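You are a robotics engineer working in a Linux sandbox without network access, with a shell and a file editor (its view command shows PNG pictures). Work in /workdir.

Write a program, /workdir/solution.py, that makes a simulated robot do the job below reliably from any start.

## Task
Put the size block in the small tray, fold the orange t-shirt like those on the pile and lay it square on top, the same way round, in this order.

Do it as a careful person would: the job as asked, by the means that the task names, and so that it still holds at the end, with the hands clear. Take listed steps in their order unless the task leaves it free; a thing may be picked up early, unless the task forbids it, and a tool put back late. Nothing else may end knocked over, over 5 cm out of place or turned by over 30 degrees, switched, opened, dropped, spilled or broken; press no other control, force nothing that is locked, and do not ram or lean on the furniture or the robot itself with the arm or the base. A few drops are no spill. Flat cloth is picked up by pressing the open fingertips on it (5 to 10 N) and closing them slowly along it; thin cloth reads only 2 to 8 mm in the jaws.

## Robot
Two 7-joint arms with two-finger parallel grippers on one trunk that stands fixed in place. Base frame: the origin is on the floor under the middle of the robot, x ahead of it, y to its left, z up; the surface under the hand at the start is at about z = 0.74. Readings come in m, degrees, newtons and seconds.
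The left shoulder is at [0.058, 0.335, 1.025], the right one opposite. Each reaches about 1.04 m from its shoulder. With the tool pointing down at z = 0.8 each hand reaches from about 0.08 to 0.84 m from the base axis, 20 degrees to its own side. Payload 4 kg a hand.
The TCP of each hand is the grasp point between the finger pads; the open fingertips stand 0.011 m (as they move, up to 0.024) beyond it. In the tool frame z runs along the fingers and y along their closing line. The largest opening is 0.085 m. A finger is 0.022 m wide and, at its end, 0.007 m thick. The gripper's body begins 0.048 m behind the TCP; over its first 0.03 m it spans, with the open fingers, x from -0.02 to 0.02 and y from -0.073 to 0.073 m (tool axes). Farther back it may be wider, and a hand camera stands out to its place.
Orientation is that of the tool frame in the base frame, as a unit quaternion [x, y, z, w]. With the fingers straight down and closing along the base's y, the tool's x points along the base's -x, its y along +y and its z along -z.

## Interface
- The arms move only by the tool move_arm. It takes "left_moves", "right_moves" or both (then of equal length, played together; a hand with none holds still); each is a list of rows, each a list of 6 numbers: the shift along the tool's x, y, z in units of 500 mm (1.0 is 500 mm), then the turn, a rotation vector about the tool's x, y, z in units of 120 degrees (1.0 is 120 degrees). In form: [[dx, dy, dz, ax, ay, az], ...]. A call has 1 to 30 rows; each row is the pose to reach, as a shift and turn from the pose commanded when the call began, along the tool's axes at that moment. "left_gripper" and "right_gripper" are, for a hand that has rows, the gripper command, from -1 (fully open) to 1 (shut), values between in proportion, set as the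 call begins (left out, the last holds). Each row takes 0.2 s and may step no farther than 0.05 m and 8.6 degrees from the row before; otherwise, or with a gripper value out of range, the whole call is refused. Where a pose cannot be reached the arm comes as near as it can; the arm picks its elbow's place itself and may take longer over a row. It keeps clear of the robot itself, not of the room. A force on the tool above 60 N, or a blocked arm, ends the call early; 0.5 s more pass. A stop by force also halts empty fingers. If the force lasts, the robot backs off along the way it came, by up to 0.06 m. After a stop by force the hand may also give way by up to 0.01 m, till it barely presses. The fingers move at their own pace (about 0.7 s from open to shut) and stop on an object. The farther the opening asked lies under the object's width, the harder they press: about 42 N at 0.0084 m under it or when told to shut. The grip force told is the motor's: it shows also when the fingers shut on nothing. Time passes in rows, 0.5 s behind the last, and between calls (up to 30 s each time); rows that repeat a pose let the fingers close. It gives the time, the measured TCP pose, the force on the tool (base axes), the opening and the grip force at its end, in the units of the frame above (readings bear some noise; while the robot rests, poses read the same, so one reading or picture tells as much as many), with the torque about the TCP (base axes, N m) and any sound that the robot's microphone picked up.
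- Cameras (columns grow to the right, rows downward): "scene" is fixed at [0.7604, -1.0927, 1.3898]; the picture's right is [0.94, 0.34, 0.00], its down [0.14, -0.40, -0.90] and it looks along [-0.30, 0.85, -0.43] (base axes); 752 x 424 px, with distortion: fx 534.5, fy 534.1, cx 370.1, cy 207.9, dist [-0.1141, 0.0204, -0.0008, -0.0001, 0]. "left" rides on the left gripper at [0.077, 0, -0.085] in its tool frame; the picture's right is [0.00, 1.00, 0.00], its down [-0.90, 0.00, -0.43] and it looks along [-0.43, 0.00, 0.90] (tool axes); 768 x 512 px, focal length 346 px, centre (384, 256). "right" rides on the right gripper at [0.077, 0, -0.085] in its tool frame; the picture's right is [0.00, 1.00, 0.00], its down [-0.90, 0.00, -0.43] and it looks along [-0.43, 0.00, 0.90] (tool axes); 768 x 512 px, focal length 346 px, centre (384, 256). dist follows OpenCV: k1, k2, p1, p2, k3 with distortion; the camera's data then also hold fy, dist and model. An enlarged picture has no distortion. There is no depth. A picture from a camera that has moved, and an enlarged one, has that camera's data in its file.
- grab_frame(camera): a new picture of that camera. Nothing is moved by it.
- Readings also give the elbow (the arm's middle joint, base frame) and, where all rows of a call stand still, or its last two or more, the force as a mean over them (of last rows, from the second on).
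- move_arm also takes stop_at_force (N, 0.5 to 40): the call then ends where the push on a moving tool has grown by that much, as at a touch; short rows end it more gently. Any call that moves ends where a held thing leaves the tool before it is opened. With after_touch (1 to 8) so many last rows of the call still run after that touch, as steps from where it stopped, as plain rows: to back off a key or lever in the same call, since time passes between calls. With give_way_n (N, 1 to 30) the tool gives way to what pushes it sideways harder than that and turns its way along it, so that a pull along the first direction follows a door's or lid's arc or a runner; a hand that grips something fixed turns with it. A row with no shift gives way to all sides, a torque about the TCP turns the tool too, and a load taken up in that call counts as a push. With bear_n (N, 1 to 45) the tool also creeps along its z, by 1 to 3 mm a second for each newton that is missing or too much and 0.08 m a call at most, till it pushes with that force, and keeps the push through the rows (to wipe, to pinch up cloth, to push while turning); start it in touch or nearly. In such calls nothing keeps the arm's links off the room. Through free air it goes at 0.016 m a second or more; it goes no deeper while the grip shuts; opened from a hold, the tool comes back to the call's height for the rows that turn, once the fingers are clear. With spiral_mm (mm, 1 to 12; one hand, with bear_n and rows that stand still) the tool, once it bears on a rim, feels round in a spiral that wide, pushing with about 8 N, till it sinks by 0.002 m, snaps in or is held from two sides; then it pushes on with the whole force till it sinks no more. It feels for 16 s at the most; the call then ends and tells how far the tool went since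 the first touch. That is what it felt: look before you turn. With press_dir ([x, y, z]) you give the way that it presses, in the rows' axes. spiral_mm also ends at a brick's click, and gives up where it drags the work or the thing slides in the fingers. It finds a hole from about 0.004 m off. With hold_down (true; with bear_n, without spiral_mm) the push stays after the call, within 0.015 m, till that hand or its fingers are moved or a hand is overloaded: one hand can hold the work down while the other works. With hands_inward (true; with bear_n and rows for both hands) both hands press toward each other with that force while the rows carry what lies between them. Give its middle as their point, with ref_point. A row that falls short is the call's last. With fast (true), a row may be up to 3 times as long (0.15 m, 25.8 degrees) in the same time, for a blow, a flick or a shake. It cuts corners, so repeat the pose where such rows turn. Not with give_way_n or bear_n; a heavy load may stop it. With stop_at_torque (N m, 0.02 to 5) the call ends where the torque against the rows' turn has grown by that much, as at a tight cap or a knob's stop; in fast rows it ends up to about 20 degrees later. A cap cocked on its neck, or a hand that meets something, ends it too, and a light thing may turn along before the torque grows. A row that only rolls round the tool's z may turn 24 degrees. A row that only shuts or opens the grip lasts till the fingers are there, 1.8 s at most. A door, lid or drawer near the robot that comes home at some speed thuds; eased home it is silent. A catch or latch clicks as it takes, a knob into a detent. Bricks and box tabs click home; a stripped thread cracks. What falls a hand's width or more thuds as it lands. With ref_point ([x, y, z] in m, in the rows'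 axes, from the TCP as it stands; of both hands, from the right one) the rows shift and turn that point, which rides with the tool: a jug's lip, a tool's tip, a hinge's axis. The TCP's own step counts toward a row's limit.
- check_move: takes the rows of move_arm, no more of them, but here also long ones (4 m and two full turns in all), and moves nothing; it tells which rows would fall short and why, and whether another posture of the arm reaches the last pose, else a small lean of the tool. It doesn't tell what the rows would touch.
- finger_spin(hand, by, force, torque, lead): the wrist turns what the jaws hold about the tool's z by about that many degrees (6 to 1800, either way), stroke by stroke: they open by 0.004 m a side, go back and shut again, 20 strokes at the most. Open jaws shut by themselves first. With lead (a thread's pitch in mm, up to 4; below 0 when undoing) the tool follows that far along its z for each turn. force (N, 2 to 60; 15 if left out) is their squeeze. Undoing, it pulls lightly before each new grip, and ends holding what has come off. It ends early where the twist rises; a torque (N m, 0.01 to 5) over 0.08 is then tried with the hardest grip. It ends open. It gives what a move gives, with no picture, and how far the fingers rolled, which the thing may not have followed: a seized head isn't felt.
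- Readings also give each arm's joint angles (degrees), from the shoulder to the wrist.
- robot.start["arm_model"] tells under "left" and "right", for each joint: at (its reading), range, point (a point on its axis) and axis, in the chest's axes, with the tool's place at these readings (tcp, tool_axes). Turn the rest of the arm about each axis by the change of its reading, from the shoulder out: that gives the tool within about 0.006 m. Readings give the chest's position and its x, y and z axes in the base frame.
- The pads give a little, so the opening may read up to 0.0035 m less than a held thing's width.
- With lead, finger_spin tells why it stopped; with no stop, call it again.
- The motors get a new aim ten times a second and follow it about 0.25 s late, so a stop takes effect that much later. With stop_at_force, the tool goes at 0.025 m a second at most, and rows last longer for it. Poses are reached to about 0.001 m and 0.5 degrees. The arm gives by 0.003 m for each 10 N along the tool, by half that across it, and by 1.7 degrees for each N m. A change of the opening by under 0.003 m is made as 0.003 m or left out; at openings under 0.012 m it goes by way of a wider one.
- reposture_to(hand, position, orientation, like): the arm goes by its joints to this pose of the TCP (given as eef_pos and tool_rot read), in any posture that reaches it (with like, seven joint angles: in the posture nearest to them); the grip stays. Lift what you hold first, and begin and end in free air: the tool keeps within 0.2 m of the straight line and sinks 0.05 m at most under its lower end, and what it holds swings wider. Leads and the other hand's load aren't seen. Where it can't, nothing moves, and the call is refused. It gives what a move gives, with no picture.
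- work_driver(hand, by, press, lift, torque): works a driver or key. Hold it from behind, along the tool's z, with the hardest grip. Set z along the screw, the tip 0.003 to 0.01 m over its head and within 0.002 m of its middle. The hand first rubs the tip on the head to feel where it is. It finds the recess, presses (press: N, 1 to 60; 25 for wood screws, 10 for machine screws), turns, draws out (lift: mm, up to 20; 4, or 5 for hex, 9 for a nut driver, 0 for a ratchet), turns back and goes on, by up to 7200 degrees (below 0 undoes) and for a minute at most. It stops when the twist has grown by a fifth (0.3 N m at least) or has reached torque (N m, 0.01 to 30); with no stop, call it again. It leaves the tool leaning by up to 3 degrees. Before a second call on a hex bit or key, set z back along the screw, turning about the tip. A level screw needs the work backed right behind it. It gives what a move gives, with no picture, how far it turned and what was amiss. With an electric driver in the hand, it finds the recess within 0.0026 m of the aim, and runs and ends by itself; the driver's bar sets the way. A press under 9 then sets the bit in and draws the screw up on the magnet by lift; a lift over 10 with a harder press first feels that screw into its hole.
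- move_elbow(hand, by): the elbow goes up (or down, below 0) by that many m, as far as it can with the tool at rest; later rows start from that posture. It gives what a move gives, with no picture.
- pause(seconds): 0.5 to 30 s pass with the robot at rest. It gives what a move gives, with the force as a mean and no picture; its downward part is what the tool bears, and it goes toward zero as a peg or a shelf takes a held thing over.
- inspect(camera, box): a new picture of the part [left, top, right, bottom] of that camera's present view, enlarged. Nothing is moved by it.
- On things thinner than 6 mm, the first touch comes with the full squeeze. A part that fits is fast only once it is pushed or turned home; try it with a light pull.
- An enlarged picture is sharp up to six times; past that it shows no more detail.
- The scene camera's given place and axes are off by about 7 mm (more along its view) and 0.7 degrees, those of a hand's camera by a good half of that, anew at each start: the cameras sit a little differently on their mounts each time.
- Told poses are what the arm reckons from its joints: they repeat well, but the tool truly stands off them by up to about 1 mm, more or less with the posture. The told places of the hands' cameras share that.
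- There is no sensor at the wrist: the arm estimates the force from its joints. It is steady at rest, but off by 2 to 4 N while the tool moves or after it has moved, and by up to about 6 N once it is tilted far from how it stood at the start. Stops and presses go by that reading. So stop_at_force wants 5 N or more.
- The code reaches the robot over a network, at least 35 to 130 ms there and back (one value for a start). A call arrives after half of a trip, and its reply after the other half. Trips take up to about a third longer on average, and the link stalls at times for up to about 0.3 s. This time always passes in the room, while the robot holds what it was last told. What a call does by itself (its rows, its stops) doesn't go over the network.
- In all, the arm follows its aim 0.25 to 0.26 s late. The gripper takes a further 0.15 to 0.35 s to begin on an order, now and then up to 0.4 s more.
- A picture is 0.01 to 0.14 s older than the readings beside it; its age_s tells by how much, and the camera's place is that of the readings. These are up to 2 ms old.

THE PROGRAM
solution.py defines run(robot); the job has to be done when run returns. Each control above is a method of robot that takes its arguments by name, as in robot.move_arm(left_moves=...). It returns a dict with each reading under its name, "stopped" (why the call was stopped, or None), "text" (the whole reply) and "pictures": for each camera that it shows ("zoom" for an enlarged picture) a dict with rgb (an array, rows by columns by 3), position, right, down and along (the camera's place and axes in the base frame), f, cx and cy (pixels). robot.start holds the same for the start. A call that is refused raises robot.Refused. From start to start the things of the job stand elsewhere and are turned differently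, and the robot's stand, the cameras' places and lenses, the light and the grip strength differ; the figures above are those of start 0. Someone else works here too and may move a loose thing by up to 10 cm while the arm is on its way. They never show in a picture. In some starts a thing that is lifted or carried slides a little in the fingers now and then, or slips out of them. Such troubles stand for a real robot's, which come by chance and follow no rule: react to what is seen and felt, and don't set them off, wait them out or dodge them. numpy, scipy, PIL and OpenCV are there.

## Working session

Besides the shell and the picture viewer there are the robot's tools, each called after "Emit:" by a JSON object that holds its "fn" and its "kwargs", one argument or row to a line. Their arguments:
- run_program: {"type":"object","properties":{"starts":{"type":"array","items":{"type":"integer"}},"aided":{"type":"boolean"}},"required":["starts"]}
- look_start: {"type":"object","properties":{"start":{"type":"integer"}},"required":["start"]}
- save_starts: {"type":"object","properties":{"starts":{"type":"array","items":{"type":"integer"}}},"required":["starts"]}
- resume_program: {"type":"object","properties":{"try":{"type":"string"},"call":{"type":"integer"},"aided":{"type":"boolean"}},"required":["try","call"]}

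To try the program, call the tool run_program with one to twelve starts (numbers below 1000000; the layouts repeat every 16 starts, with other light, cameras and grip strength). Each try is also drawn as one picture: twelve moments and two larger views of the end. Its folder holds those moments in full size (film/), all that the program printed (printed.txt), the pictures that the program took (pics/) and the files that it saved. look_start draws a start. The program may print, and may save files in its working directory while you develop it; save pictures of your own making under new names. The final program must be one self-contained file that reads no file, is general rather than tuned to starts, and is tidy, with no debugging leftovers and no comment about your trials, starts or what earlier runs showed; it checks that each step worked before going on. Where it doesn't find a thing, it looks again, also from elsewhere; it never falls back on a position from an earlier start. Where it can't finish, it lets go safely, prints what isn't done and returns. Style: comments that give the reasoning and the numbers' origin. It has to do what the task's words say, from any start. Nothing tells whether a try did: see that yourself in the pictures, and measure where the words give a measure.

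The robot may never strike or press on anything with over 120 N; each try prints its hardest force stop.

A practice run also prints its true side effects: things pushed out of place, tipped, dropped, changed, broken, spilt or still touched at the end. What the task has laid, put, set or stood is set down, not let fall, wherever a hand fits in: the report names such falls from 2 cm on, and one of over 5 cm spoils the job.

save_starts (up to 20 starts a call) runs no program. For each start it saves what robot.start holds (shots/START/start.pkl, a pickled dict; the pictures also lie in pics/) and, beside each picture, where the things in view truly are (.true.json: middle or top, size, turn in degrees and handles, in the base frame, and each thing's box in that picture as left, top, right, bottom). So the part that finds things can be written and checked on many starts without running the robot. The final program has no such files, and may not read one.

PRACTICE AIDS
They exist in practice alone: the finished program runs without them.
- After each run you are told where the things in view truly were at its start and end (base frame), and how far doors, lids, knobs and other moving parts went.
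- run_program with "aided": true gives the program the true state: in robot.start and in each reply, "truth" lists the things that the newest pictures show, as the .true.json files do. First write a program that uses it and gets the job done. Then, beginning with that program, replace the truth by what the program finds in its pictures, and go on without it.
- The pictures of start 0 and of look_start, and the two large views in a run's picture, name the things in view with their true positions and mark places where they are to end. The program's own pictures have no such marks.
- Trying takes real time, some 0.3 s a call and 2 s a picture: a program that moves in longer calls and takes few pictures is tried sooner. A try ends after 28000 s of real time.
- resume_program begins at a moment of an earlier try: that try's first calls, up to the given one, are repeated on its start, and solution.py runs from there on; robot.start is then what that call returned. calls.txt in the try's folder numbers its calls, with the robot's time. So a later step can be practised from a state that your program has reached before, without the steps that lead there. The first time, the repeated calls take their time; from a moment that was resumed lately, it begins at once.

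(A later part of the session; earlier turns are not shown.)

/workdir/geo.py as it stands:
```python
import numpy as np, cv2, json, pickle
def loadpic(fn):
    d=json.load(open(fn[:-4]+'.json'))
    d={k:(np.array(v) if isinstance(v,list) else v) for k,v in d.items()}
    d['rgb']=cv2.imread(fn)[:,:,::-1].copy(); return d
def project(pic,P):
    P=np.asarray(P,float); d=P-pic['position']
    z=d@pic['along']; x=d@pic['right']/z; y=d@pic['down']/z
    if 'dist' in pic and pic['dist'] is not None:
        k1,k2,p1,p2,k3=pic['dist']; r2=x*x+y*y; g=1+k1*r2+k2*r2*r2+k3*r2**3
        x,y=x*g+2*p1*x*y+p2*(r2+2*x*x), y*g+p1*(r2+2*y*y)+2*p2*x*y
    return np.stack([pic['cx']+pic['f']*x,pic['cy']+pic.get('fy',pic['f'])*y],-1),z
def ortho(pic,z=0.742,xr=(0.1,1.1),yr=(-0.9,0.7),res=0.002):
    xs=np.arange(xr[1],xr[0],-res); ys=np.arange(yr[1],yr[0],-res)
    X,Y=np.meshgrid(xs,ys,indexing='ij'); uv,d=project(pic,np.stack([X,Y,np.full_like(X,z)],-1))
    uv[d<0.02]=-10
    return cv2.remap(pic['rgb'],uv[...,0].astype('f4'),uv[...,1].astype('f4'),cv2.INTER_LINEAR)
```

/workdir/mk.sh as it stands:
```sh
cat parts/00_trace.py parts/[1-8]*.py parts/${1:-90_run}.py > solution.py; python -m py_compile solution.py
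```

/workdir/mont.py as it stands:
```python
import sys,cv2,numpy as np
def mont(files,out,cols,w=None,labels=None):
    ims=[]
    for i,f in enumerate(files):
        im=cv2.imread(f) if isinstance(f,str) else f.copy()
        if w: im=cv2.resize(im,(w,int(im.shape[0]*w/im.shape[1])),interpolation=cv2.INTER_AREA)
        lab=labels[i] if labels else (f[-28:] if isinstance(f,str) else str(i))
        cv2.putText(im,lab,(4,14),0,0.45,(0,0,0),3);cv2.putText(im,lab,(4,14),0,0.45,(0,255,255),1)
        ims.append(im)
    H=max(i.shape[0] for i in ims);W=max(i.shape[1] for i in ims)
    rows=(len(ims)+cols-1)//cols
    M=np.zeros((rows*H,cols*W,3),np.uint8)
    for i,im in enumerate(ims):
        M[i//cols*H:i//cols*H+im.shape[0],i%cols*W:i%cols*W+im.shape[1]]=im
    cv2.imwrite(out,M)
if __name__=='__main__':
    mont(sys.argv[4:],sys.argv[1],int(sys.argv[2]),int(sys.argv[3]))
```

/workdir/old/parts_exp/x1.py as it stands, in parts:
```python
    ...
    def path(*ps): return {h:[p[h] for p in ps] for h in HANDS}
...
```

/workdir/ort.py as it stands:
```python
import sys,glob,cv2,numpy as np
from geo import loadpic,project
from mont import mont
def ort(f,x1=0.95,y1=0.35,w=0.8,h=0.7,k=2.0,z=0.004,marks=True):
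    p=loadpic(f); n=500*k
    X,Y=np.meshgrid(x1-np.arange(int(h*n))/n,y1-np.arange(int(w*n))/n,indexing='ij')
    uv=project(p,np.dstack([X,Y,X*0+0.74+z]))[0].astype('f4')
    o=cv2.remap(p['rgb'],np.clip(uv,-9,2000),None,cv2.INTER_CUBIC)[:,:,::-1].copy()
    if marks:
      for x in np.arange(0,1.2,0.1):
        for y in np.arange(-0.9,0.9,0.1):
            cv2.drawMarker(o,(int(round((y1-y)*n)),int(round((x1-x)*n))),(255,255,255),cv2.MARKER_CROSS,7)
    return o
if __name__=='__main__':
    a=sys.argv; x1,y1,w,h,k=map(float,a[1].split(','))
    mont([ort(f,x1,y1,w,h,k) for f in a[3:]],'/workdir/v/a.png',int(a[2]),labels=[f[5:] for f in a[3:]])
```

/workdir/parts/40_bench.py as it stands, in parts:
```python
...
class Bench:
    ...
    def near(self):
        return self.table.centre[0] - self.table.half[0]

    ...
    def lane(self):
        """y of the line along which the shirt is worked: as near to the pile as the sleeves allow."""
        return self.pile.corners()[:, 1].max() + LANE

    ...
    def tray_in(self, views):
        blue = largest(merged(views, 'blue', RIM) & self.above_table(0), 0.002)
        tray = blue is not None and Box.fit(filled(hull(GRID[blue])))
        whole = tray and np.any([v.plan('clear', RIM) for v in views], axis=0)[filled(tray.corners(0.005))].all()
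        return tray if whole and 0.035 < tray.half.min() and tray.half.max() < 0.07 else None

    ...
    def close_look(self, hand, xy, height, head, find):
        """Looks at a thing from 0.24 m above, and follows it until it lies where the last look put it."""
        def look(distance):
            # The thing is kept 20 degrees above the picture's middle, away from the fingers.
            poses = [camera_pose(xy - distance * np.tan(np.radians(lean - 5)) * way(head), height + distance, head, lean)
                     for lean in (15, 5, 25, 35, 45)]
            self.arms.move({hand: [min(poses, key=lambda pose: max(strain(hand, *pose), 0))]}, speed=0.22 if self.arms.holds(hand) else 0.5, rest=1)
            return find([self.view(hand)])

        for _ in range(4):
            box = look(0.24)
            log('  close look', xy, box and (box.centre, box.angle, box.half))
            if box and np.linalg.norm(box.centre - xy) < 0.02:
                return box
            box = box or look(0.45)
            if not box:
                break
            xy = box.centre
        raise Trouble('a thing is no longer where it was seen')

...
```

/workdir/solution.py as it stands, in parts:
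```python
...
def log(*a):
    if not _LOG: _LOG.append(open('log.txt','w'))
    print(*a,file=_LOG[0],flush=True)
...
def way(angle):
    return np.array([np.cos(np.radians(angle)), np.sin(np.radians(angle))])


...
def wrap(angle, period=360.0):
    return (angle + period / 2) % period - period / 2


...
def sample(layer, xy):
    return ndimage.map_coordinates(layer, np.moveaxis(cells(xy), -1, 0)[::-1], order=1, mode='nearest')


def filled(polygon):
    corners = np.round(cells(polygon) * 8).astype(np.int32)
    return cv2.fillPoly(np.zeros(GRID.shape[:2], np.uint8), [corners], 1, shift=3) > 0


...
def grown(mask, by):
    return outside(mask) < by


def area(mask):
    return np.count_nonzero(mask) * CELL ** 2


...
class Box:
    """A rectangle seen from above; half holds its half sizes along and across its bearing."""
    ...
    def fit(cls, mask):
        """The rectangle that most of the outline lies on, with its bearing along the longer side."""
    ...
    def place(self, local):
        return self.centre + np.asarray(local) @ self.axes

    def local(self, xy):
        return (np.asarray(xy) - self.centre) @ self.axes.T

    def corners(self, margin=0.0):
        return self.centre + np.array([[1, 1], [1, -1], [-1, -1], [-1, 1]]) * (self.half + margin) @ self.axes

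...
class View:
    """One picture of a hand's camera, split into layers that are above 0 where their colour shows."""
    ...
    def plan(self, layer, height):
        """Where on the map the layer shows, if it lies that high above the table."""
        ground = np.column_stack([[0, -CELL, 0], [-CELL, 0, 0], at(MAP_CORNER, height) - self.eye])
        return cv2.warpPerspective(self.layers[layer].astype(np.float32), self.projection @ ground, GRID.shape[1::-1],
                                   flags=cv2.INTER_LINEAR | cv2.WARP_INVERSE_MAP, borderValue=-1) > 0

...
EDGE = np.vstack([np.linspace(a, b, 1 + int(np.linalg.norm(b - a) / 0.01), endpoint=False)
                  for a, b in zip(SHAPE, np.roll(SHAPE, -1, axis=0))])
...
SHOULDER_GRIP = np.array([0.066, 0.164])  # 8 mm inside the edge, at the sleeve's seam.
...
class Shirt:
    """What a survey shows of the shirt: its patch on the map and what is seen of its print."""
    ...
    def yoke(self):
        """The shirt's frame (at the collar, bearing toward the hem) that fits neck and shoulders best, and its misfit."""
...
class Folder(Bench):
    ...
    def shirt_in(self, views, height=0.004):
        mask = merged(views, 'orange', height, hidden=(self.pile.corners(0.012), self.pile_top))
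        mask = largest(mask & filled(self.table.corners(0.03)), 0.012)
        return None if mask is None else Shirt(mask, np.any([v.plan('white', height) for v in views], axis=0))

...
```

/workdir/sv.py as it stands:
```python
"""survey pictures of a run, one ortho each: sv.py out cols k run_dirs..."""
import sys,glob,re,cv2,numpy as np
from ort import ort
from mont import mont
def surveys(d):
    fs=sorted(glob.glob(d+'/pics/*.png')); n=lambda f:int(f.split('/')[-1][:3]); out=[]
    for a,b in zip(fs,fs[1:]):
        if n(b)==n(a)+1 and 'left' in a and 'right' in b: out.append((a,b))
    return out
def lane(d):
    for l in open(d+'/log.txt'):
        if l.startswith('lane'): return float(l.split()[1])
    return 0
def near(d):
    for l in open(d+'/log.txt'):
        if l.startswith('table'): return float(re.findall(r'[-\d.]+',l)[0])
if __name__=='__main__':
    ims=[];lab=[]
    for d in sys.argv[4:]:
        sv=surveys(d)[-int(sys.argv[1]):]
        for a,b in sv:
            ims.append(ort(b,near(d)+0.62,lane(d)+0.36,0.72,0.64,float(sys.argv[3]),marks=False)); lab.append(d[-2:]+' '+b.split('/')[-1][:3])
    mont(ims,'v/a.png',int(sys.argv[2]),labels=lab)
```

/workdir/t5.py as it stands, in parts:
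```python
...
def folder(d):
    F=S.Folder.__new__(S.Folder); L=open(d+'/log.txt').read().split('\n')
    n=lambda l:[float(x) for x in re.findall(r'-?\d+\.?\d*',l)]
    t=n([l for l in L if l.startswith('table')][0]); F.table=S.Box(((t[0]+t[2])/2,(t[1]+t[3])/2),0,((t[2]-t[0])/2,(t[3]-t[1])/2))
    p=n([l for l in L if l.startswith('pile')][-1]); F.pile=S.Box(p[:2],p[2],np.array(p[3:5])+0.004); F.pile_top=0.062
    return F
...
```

View /workdir/v/b.png

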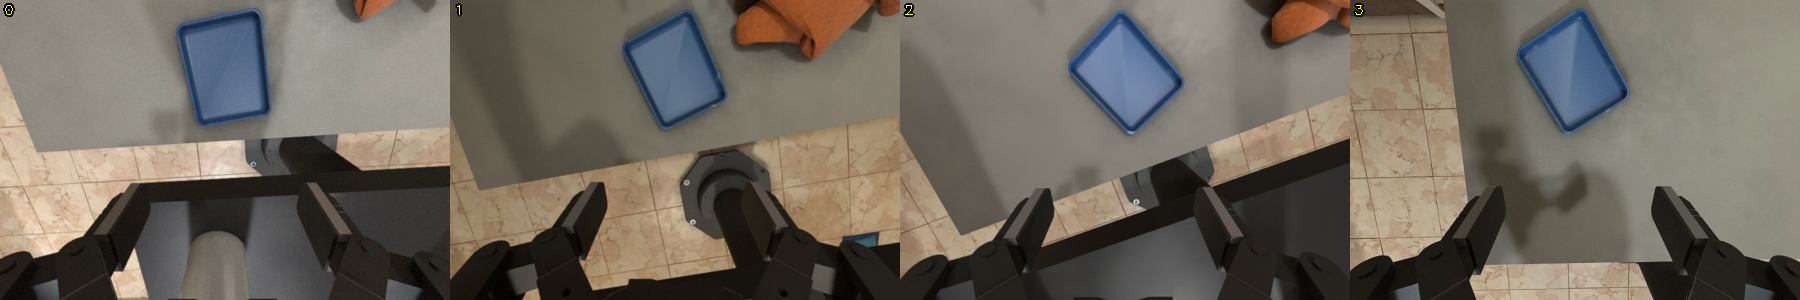

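```bash
cd /workdir && python - <<'E'
import re
p='parts/40_bench.py'; s=open(p).read()
s=s.replace("# The thing is kept 20 degrees above the picture's middle, away from the fingers.","# The thing is kept 15 degrees above the picture's middle: half way from the fingers to the upper border.")
s=s.replace("np.tan(np.radians(lean - 5))","np.tan(np.radians(lean - 10))").replace("box = look(0.24)","box = look(0.26)").replace("from 0.24 m above","from 0.26 m above")
s=s.replace("[filled(tray.corners(0.005))].all()","[grown(blue, 0.004)].all()")
open(p,'w').write(s)
E
sh mk.sh
cat > ds.py <<'E'
"""dataset of shirt surveys -> ds.pkl"""
import glob,pickle,sys,os,re,cv2,numpy as np
import solution as S
from geo import loadpic
from ort import ort
from sv import surveys,lane,near
from t5 import folder
D=pickle.load(open('ds.pkl','rb')) if os.path.exists('ds.pkl') else {}
for d in sys.argv[1:]:
    L=open(d+'/log.txt').read().split('\n'); sh=[l for l in L if l.startswith('SHIRT')]
    if not sh: continue
    F=folder(d); sv=surveys(d)
    calls=open(d+'/calls.txt').read()
    for a,b in sv[-len(sh)-3:]:
        key=(d[5:8],d.split('start')[1],b.split('/')[-1][:3])
        if key in D: continue
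        views=[S.View(loadpic(f),0.085) for f in (a,b)]
        s=F.shirt_in(views)
        if s is None or S.area(s.mask)<0.06: continue
        white=np.any([v.plan('white',0.004) for v in views],axis=0)
        D[key]=dict(mask=np.packbits(s.mask),white=np.packbits(white),near=near(d),lane=lane(d),file=b)
pickle.dump(D,open('ds.pkl','wb')); print(len(D))
E
ls -d runs/02*; time python ds.py runs/020_* runs/021_* runs/022_start{48,49,51,53,54,60,62} 2>&1 | tail -3
```

```text
runs/020_start32
runs/020_start33
runs/020_start34
runs/020_start35
runs/020_start36
runs/020_start37
runs/020_start38
runs/020_start39
runs/020_start40
runs/020_start41
runs/020_start44
runs/020_start47
runs/021_start15
runs/022_start48
runs/022_start49
runs/022_start50
runs/022_start51
runs/022_start52
runs/022_start53
runs/022_start54
runs/022_start55
runs/022_start57
runs/022_start59
runs/022_start60
runs/022_start62
38
real	0m39.122s
user	0m41.165s
sys	0m0.704s
```

```bash
cd /workdir && cat > t7.py <<'E'
import pickle,sys,cv2,numpy as np
import solution as S
from ort import ort
from mont import mont
D=pickle.load(open('ds.pkl','rb'))
def load(k):
    e=D[k]; u=lambda b:np.unpackbits(b)[:520*900].reshape(520,900)>0
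    return S.Shirt(u(e['mask']),u(e['white'])),e
def canvas(e,k=0.75):
    x1,y1=e['near']+0.56,e['lane']+0.34
    im=ort(e['file'],x1,y1,0.68,0.58,k,marks=False)
    return im,(lambda p:(int(round((y1-p[1])*500*k)),int(round((x1-p[0])*500*k))))
if __name__=='__main__':
    ims=[];lab=[]
    for i,k in enumerate(D):
        sh,e=load(k); im,P=canvas(e)
        y,off=sh.yoke()
        for q in y.place(S.YOKE)[::2]: cv2.circle(im,P(q),1,(0,255,0),-1)
        ims.append(im); lab.append('%d %s/%s a%.3f y%.1f'%(i,k[1],k[2],S.area(sh.mask),1000*off))
    mont(ims,'v/a.png',8,labels=lab)
E
time python t7.py && echo ok
```

```text
ok
real	0m14.888s
user	0m14.773s
sys	0m0.308s
```

View /workdir/v/a.png

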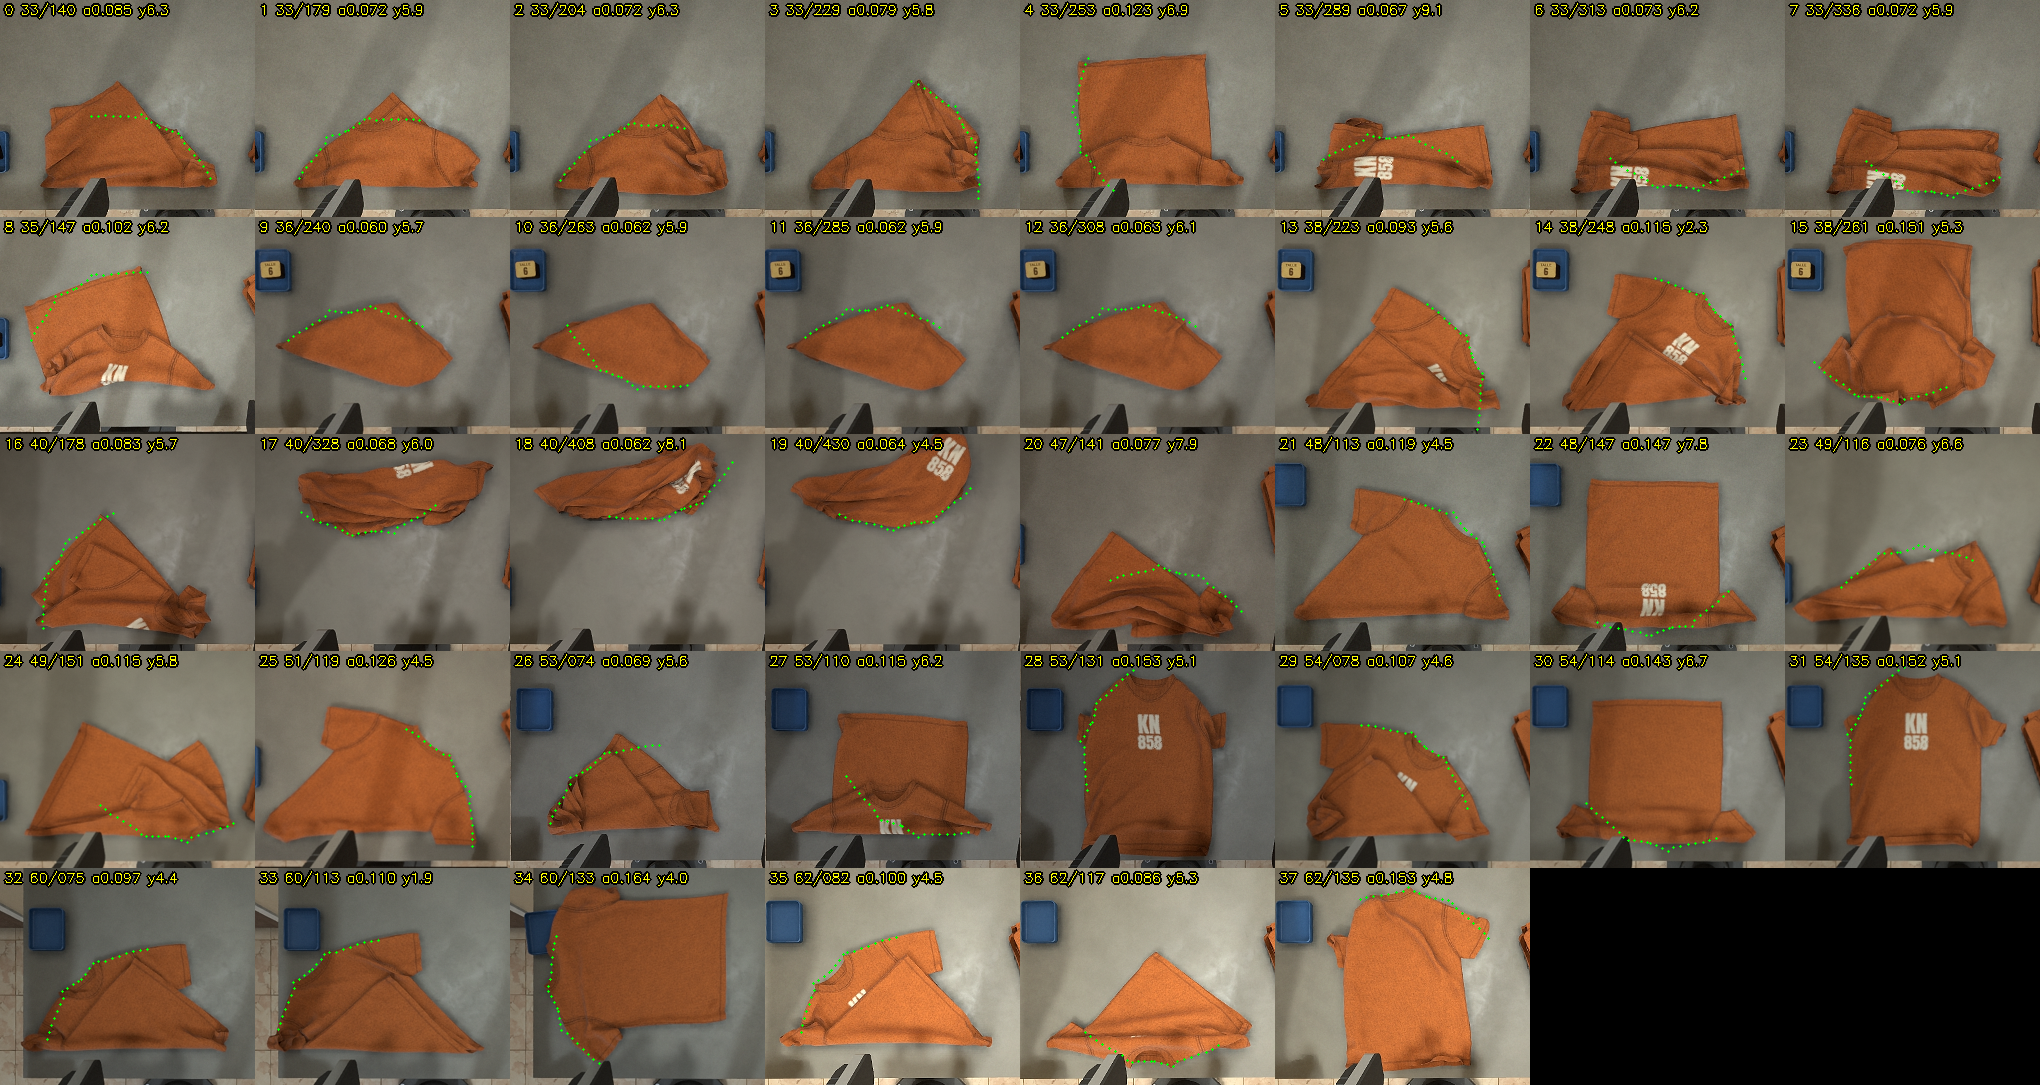

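```bash
cd /workdir && python - <<'E' && echo ok
from t7 import *
K=list(D); ims=[]
for i in (28,31,37,34,25,22):
    sh,e=load(K[i]); im=ort(e['file'],e['near']+0.58,e['lane']+0.36,0.66,0.6,1.9,marks=False); ims.append(im)
mont(ims,'v/a.png',3)
E
```

```text
ok
```

View /workdir/v/a.png

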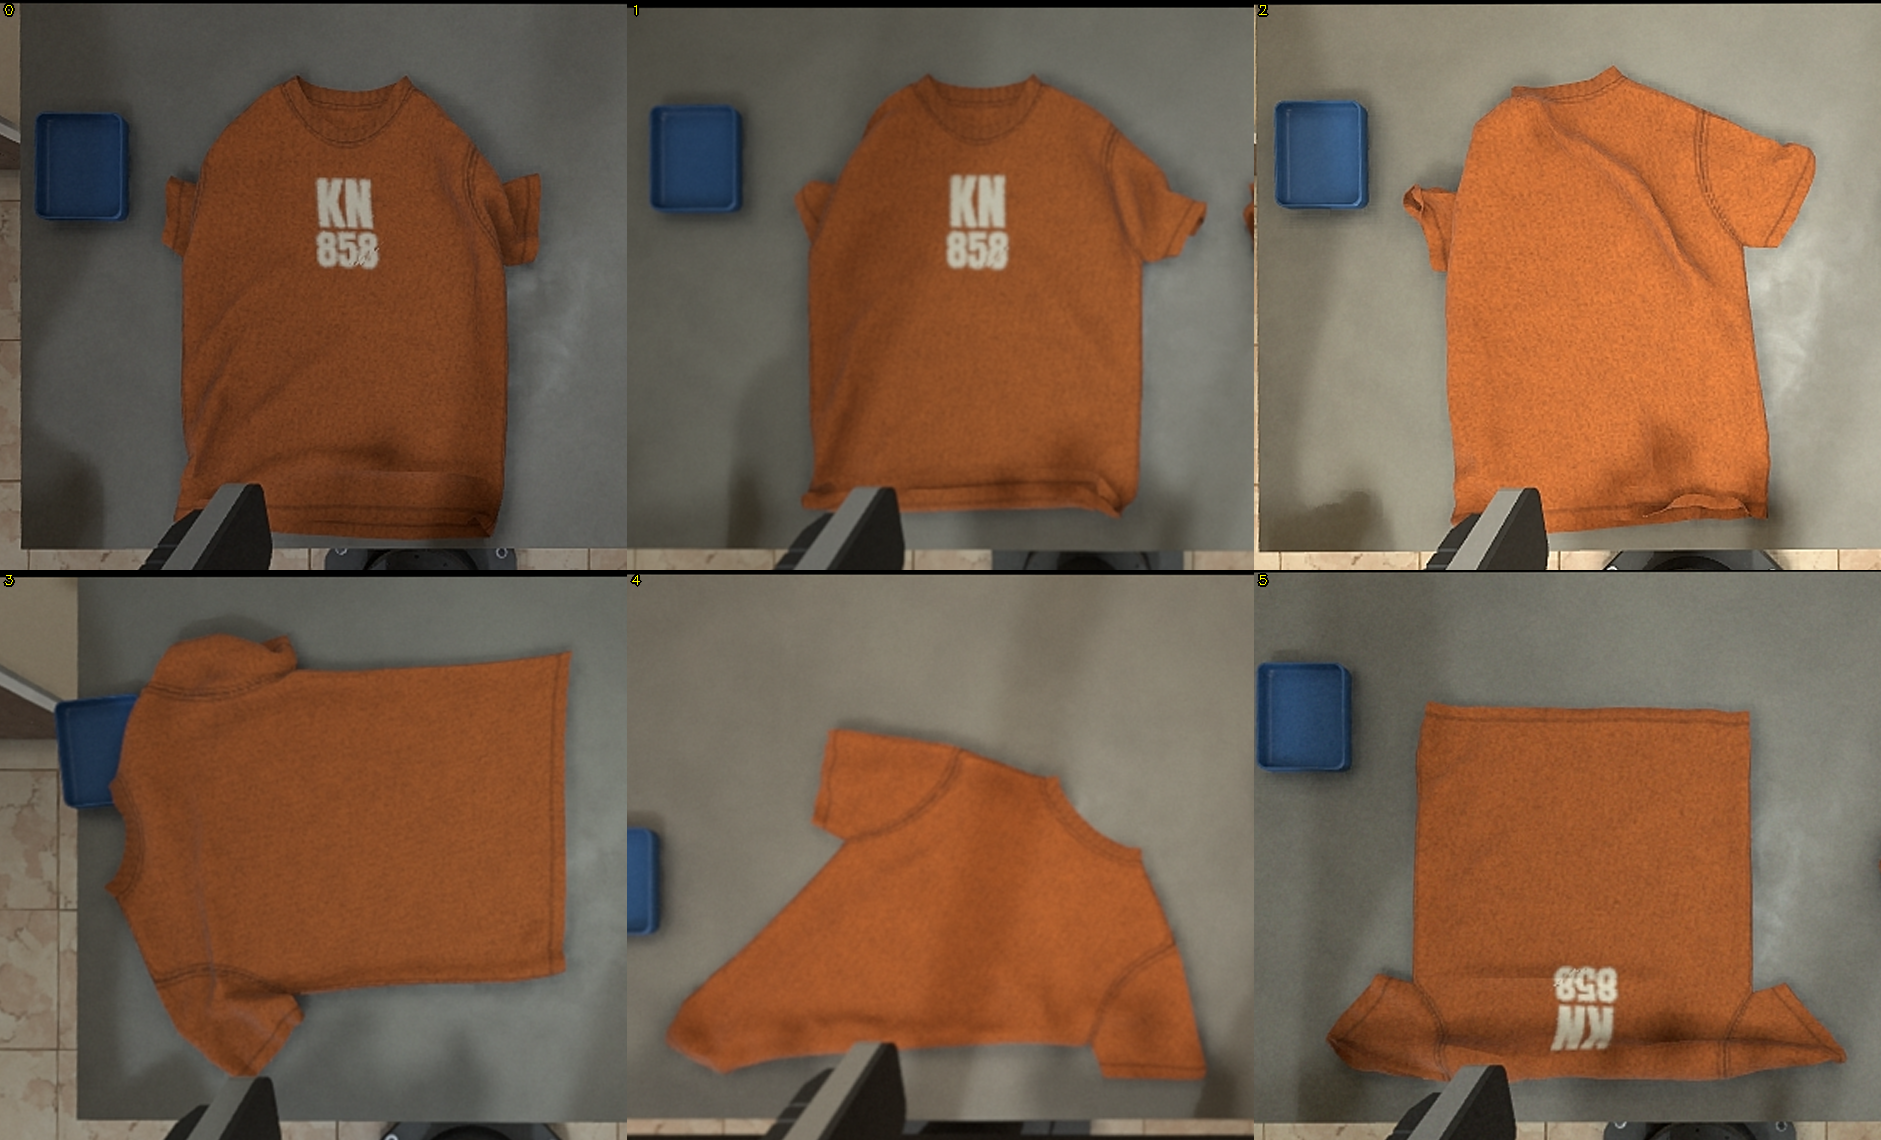

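```bash
cd /workdir && grep -v '^   ' runs/022_start60/log.txt | cut -c1-200; grep -n -A22 '^shoulders' runs/022_start60/log.txt | cut -c1-200; cat space.py | head -30
```

```text
table [ 0.401 -0.799] [1.029 0.409]
layout 6
pile [ 0.594 -0.306] 16.0 [0.114 0.102]
lane 0.1284189477558677 room now -0.22768578 then -0.046214983 [0.79 0.34]
tray [0.607 0.243] 4.61221634829025 goal [0.79 0.34] 0.0
  close look [0.607 0.243] (array([0.604, 0.245]), 4.898396816673509, array([0.055, 0.045]))
  tray grip 0.01 4.898396816673511 (np.float64(0.0), np.float64(-0.04334177852747593)) 10 -4.898396816673511
tray [0.792 0.339] -179.34385927557457 goal [0.79 0.34] 0.0
variant 2
SHIRT area 0.031 front False yoke 0.0112 hems 0 corners 0 amiss 0.1253 pose [0.352 0.1  ] -38.0 truth [[0.67, -0.107, 0.775], [0.67, -0.082, 0.741], [0.733, -0.042, 0.741], [0.689, -0.194, 0.751]]
TRAIL [0.731 0.037] [[0.561, 0.229, 0.745], [0.743, 0.096, 0.742], [0.575, 0.046, 0.751], [0.599, 0.454, 0.896]]
  taut 0.44116180705042907 0.49190148284338164 [-1.9, -3.9, 0.7] [1.1, 4.5, 2.5]
SHIRT area 0.098 front False yoke 0.0044 hems 0 corners 2 amiss 0.0608 pose [0.761 0.275] -141.9 truth [[0.718, 0.11, 0.754], [0.527, -0.122, 0.756], [0.758, -0.011, 0.741], [0.491, 0.4, 0.756]]
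TRAIL [ 0.558 -0.037] [[0.556, -0.036, 0.742], [0.557, 0.129, 0.773], [0.604, 0.44, 0.875], [0.546, 0.067, 0.741]]
  taut 0.4972076125724545 0.5702005469536359 [-1.6, -3.1, -0.2] [2.1, 5.4, 1.7]
SHIRT area 0.110 front False yoke 0.0018 hems 0 corners 2 amiss 0.0518 pose [0.746 0.274] -147.5 truth [[0.484, -0.137, 0.743], [0.674, 0.108, 0.76], [0.508, 0.399, 0.762], [0.784, 0.046, 0.742]]
shoulders {'left': array([0.539, 0.4  ]), 'right': array([0.76 , 0.157])} 132.36156056280123 180 {'left': (np.float64(-14.638439437198713), 20), 'right': (np.float64(76.86156056280129), 50)} -22.0
SHIRT area 0.165 front False yoke 0.0041 hems 2 corners 3 amiss 0.0034 pose [0.706 0.382] -89.6 truth [[0.889, -0.105, 0.742], [0.56, -0.101, 0.751], [0.447, 0.236, 0.746], [0.855, 0.253, 0.741]]
87:shoulders {'left': array([0.539, 0.4  ]), 'right': array([0.76 , 0.157])} 132.36156056280123 180 {'left': (np.float64(-14.638439437198713), 20), 'right': (np.float64(76.86156056280129), 50)} -22.0
88-   188.0 w1223 repose  |l 0.561 0.268 1.212 F1.5 w85.1 q-36,33,-93,66,50,94,-39 s56 |r 0.562 -0.012 1.213 F1.8 w85.1 q45,29,13,42,6,92,-33 s-7
89-   191.7 w1226 repose  |l 0.561 0.268 1.212 F1.0 w85.1 q-36,33,-93,66,51,95,-39 s56 |r 0.562 -0.012 1.213 F2.1 w85.1 q22,35,-52,40,48,100,-49 s40
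90-   194.8 w1229 move 5 rows  |l 0.539 0.398 0.849 F1.8 w40.0 q-60,62,-82,113,79,56,-39 s65 |r 0.761 0.159 0.851 F2.7 w40.3 q7,88,-87,37,52,49,46 s87
91-   197.8 w1231 elbow 0.069  |l 0.539 0.398 0.850 F2.5 w40.0 q-60,62,-82,113,79,56,-39 s65 |r 0.761 0.159 0.851 F1.7 w40.3 q7,88,-86,37,51,49,46 s86
92-   199.1 w1236 move 3 rows  |l 0.539 0.400 0.771 F1.2 w40.0 q-57,69,-73,116,93,51,-47 s64 |r 0.760 0.157 0.771 F2.6 w40.3 q7,94,-85,35,52,46,52 s87
93-   200.7 w1245 hold None  |l 0.538 0.401 0.768 F7.6 w40.0 q-57,69,-73,117,94,51,-48 s64 |r 0.762 0.158 0.764 F5.0 w40.9 q8,95,-85,34,51,46,52 s88
94-   202.0 w1255 hold 0.0  |l 0.539 0.399 0.769 F8.4 w2.3 q-57,69,-73,116,94,51,-48 s64 |r 0.761 0.160 0.766 F7.0 w2.0 q8,95,-85,35,51,45,52 s88
95-   207.4 w1302 move 23 rows  |l 0.512 -0.164 1.208 F-0.1 w2.0 q42,42,-53,32,60,95,-115 s46 |r 0.832 -0.162 1.212 F2.0 w2.0 q-9,54,-81,30,59,71,71 s73
96-   213.0 w1352 move 17 rows  |l 0.510 0.303 0.769 F3.0 w2.3 q-19,50,-46,115,77,47,-118 s34 |r 0.830 0.303 0.775 F7.0 w2.0 q33,94,-35,21,126,4,-24 s39
97-   215.5 w1375 hold 0.025  |l 0.510 0.303 0.769 F3.3 w25.2 q-19,50,-46,115,77,47,-118 s34 |r 0.832 0.302 0.781 F4.1 w25.2 q33,94,-37,22,129,5,-25 s41
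98-   218.1 w1392 move 3 rows  |l 0.510 0.303 0.808 F1.1 w25.2 q-22,45,-50,114,70,49,-111 s34 |r 0.830 0.304 0.800 F0.7 w25.2 q28,102,-82,27,176,15,-25 s86 (row 2: joint 5 at its end (1 is at the shou
99-   219.1 w1394 move 2 rows  |l 0.510 0.303 0.901 F0.1 w25.2 q-28,37,-60,108,56,58,-98 s34 |r 0.829 0.304 0.900 F-1.0 w25.2 q26,91,-73,35,152,19,-14 s74
100-   222.2 w1397 move 5 rows  |l 0.562 0.309 1.111 F1.3 w25.2 q-28,31,-66,73,43,89,-73 s38 |r 0.562 -0.051 1.111 F1.9 w25.2 q-36,59,-100,128,141,50,-27 s72
101-   225.7 w1401 move 7 rows  |l 0.561 0.267 1.213 F0.8 w85.1 q-35,28,-84,66,43,91,-35 s46 |r 0.561 -0.012 1.213 F2.5 w85.1 q18,42,-78,39,69,108,-55 s64
102-SHIRT area 0.165 front False yoke 0.0041 hems 2 corners 3 amiss 0.0034 pose [0.706 0.382] -89.6 truth [[0.889, -0.105, 0.742], [0.56, -0.101, 0.751], [0.447, 0.236, 0.746], [0.855, 0.253, 0.741]]
import numpy as np,json,glob,cv2
NEAR=[.345,.35,.26,.19,.30,.33,.30,.40,.25,.25,.25,.355,.40,.27,.39,.29]
def things(s):
    T={}
    for f in glob.glob(f'/workdir/shots/{s}/pics/*.true.json'):
        d=json.load(open(f))['things']
        for t in d:
            k=t['name']
            if 'centre' not in t: continue
            if k.startswith('folded'):
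                if k in T and T[k]['centre'][2]>t['centre'][2]: continue
            T[k]=t
    if 'folded orange t-shirt' not in T:
        b=T['size block']; y=b['yaw']-8; a=np.radians(y+90); T['folded orange t-shirt']=dict(centre=[b['centre'][0]+0.025*np.cos(a),b['centre'][1]+0.025*np.sin(a),0.792],size=[0.215,0.244,0.021],yaw=y)
    return T
def rect(t):
    a=np.radians(t['yaw']); R=np.array([[np.cos(a),-np.sin(a)],[np.sin(a),np.cos(a)]])
    return np.array(t['centre'][:2])+np.array([[1,1],[1,-1],[-1,-1],[-1,1]])*np.array(t['size'][:2])/2@R.T
H=np.array([(0.06,0),(0.154,0.05),(0.27,0.14),(0.203,0.225),(0.175,0.2),(0.18,0.48)])
SH=np.vstack([H,(H*[-1,1])[::-1]])-[0,0.24]
def dense(P,d=0.015):
    return np.vstack([np.linspace(a,b,max(2,int(np.linalg.norm(b-a)/d)),endpoint=False) for a,b in zip(P,np.roll(P,-1,0))])
if __name__=='__main__':
    from mont import mont
    ims=[]
    res=0.005
    px=lambda P:np.round(np.stack([(0.8-P[...,1])/res,(1.1-P[...,0])/res],-1)).astype(int)
    for s in range(16):
        T=things(s); m=np.full((220,340),255,np.uint8)
        for k in('small tray','folded orange t-shirt'): cv2.fillPoly(m,[px(rect(T[k]))],0)
```

```bash
cd /workdir && cat > t8.py <<'E'
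from t7 import *
from solution import *
WING=EDGE[(EDGE[:,0]<0.225)&(EDGE[:,1]>-0.075)&((EDGE[:,0]<0.1)|(EDGE[:,1]>0.215))]
CH=np.array(list(itertools.product((0.05,0.1,0.15),np.linspace(-0.06,0.1,5))))
def misfit(self,poses,side):
    along = way(poses[:, 2]).T[:, None]
    aside = along[..., ::-1] * [-1, 1]*side
    def depths(local):
        return sample(self.field, poses[:, None, :2] + local[:, :1] * along + local[:, 1:] * aside)
    return np.abs(depths(WING)).clip(0, 0.015).mean(1) + depths(CH).clip(0, 0.015).mean(1)
def wing(self):
    poses = np.array([(*(p - 0.01 * way(a)), a) for p in self.edge[::3] for a in range(0, 360, 4)])
    fits=[]
    for side in (1,-1):
      fits += [(optimize.minimize(lambda q: misfit(self,q[None] * [1, 1, 400],side)[0], start / [1, 1, 400], method='Nelder-Mead',
                                  options={'initial_simplex': start / [1, 1, 400] + 0.005 * np.eye(4, 3), 'xatol': 3e-4, 'fatol': 1e-5}),side)
                for start in poses[np.argsort(misfit(self,poses,side))[:5]]]
    best,side = min(fits, key=lambda fit: fit[0].fun)
    return Box(best.x[:2], wrap(400 * best.x[2])), best.fun, side
ims=[];lab=[]
for i,k in enumerate(D):
    sh,e=load(k); im,P=canvas(e)
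    y,off,side=wing(sh)
    for q in y.place(WING*[1,side])[::2]: cv2.circle(im,P(q),1,(0,255,0),-1)
    for s in (1,-1): cv2.circle(im,P(y.place(SHOULDER_GRIP*[1,s])),3,(255,255,0),1)
    ims.append(im); lab.append('%d %s/%s a%.3f y%.1f'%(i,k[1],k[2],area(sh.mask),1000*off))
mont(ims,'v/a.png',8,labels=lab)
E
python t8.py && echo ok
```

```text
ok
```

View /workdir/v/a.png

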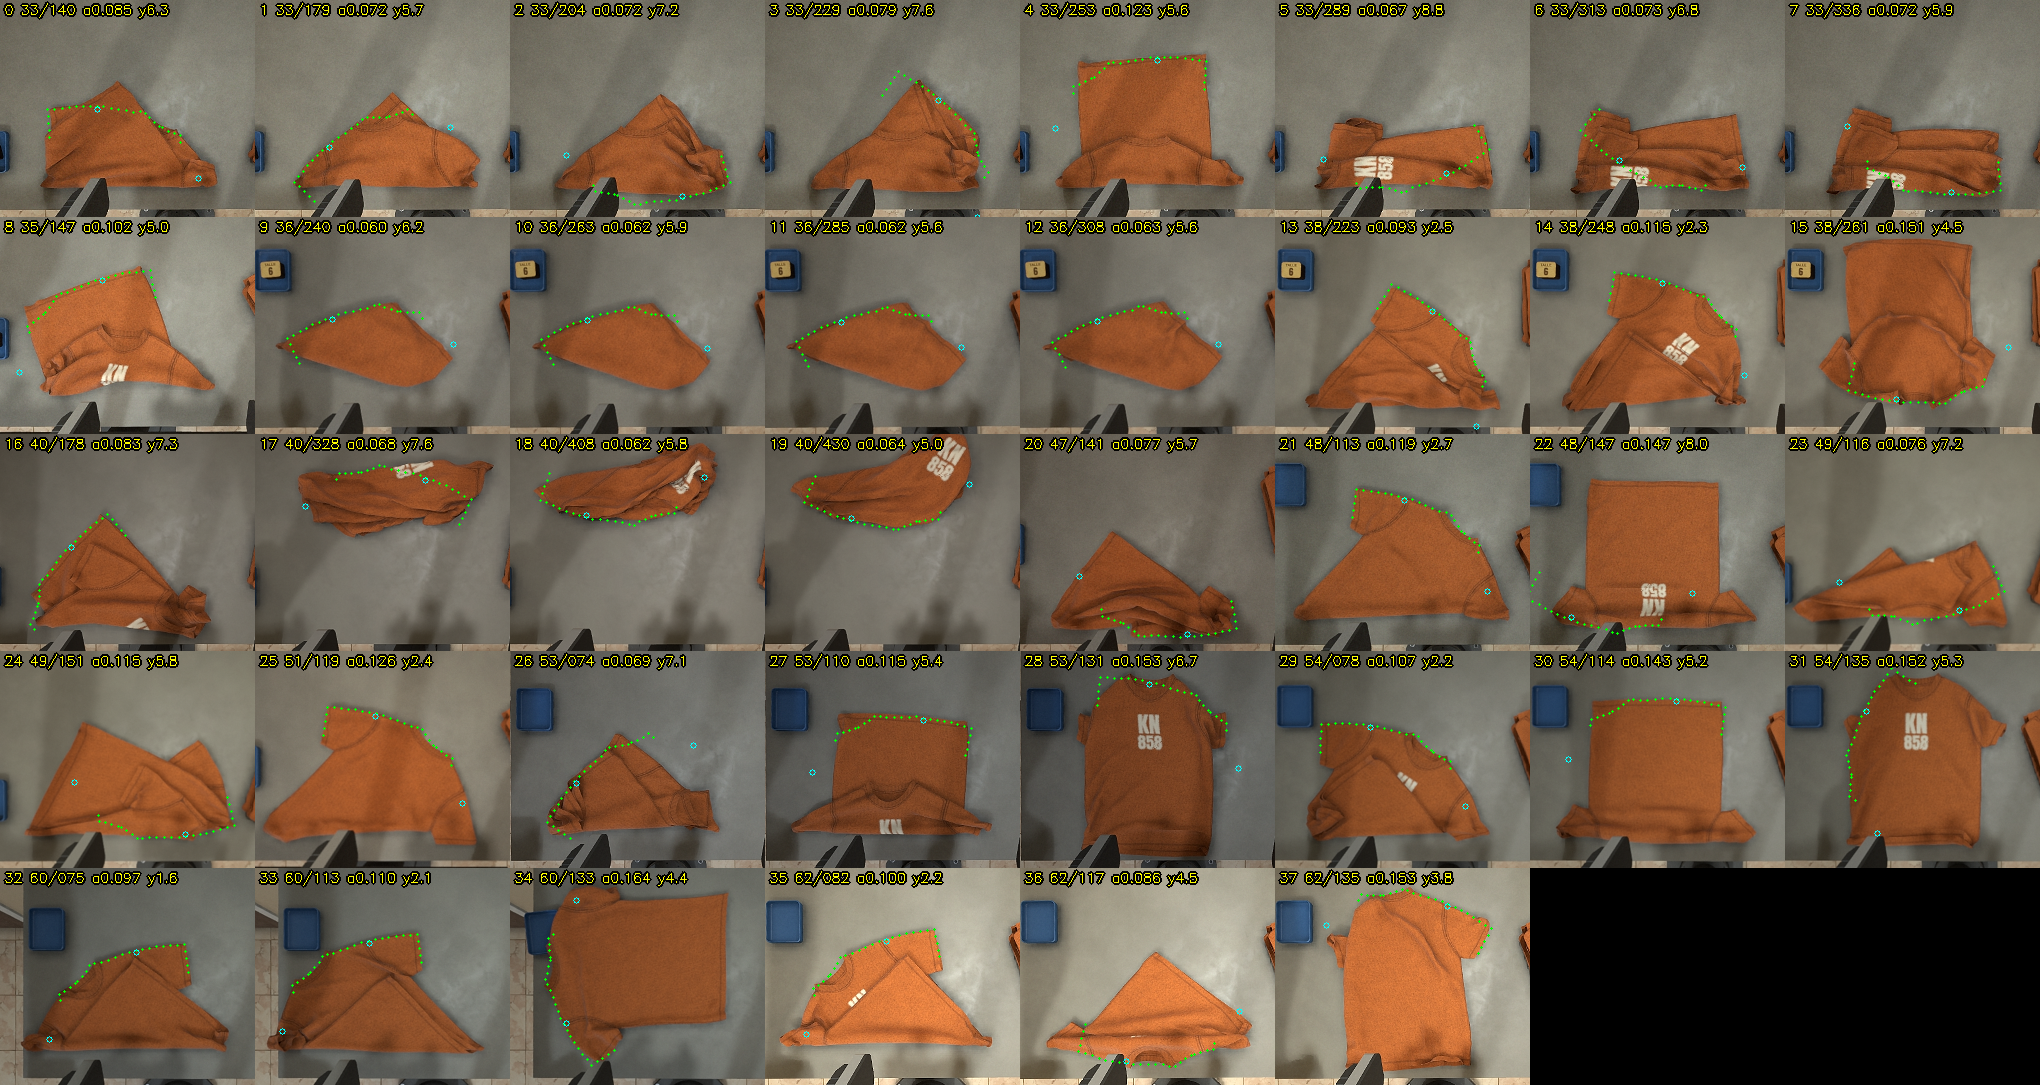

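```bash
cd /workdir && sed -i 's/^ims=\[\];lab=\[\]$/if __name__=="__main__":\n  pass/' t8.py && sed -i '/^for i,k in enumerate(D)/,$d' t8.py && python - <<'E' && echo ok
from t8 import *
from geo import loadpic,project
K=list(D); ims=[];lab=[]
for i in (13,14,29,32,35,21,25,33):
  sh,e=load(K[i]); y,off,side=wing(sh)
  f=e['file']; n=int(f.split('/')[-1][:3])
  for g in (f.replace('%03d_right'%n,'%03d_left'%(n-1)),f):
    p=loadpic(g)
    A,B=np.meshgrid(np.arange(-0.02,0.12,0.0006),np.arange(-0.07,0.07,0.0006),indexing='ij')
    xy=y.place(np.dstack([A,B])); uv=project(p,np.dstack([xy,A*0+0.745]))[0].astype('f4')
    ims.append(cv2.remap(p['rgb'],uv,None,cv2.INTER_CUBIC)[:,:,::-1].copy()); lab.append(str(i))
mont(ims,'v/a.png',8,labels=lab)
E
```

```text
ok
```

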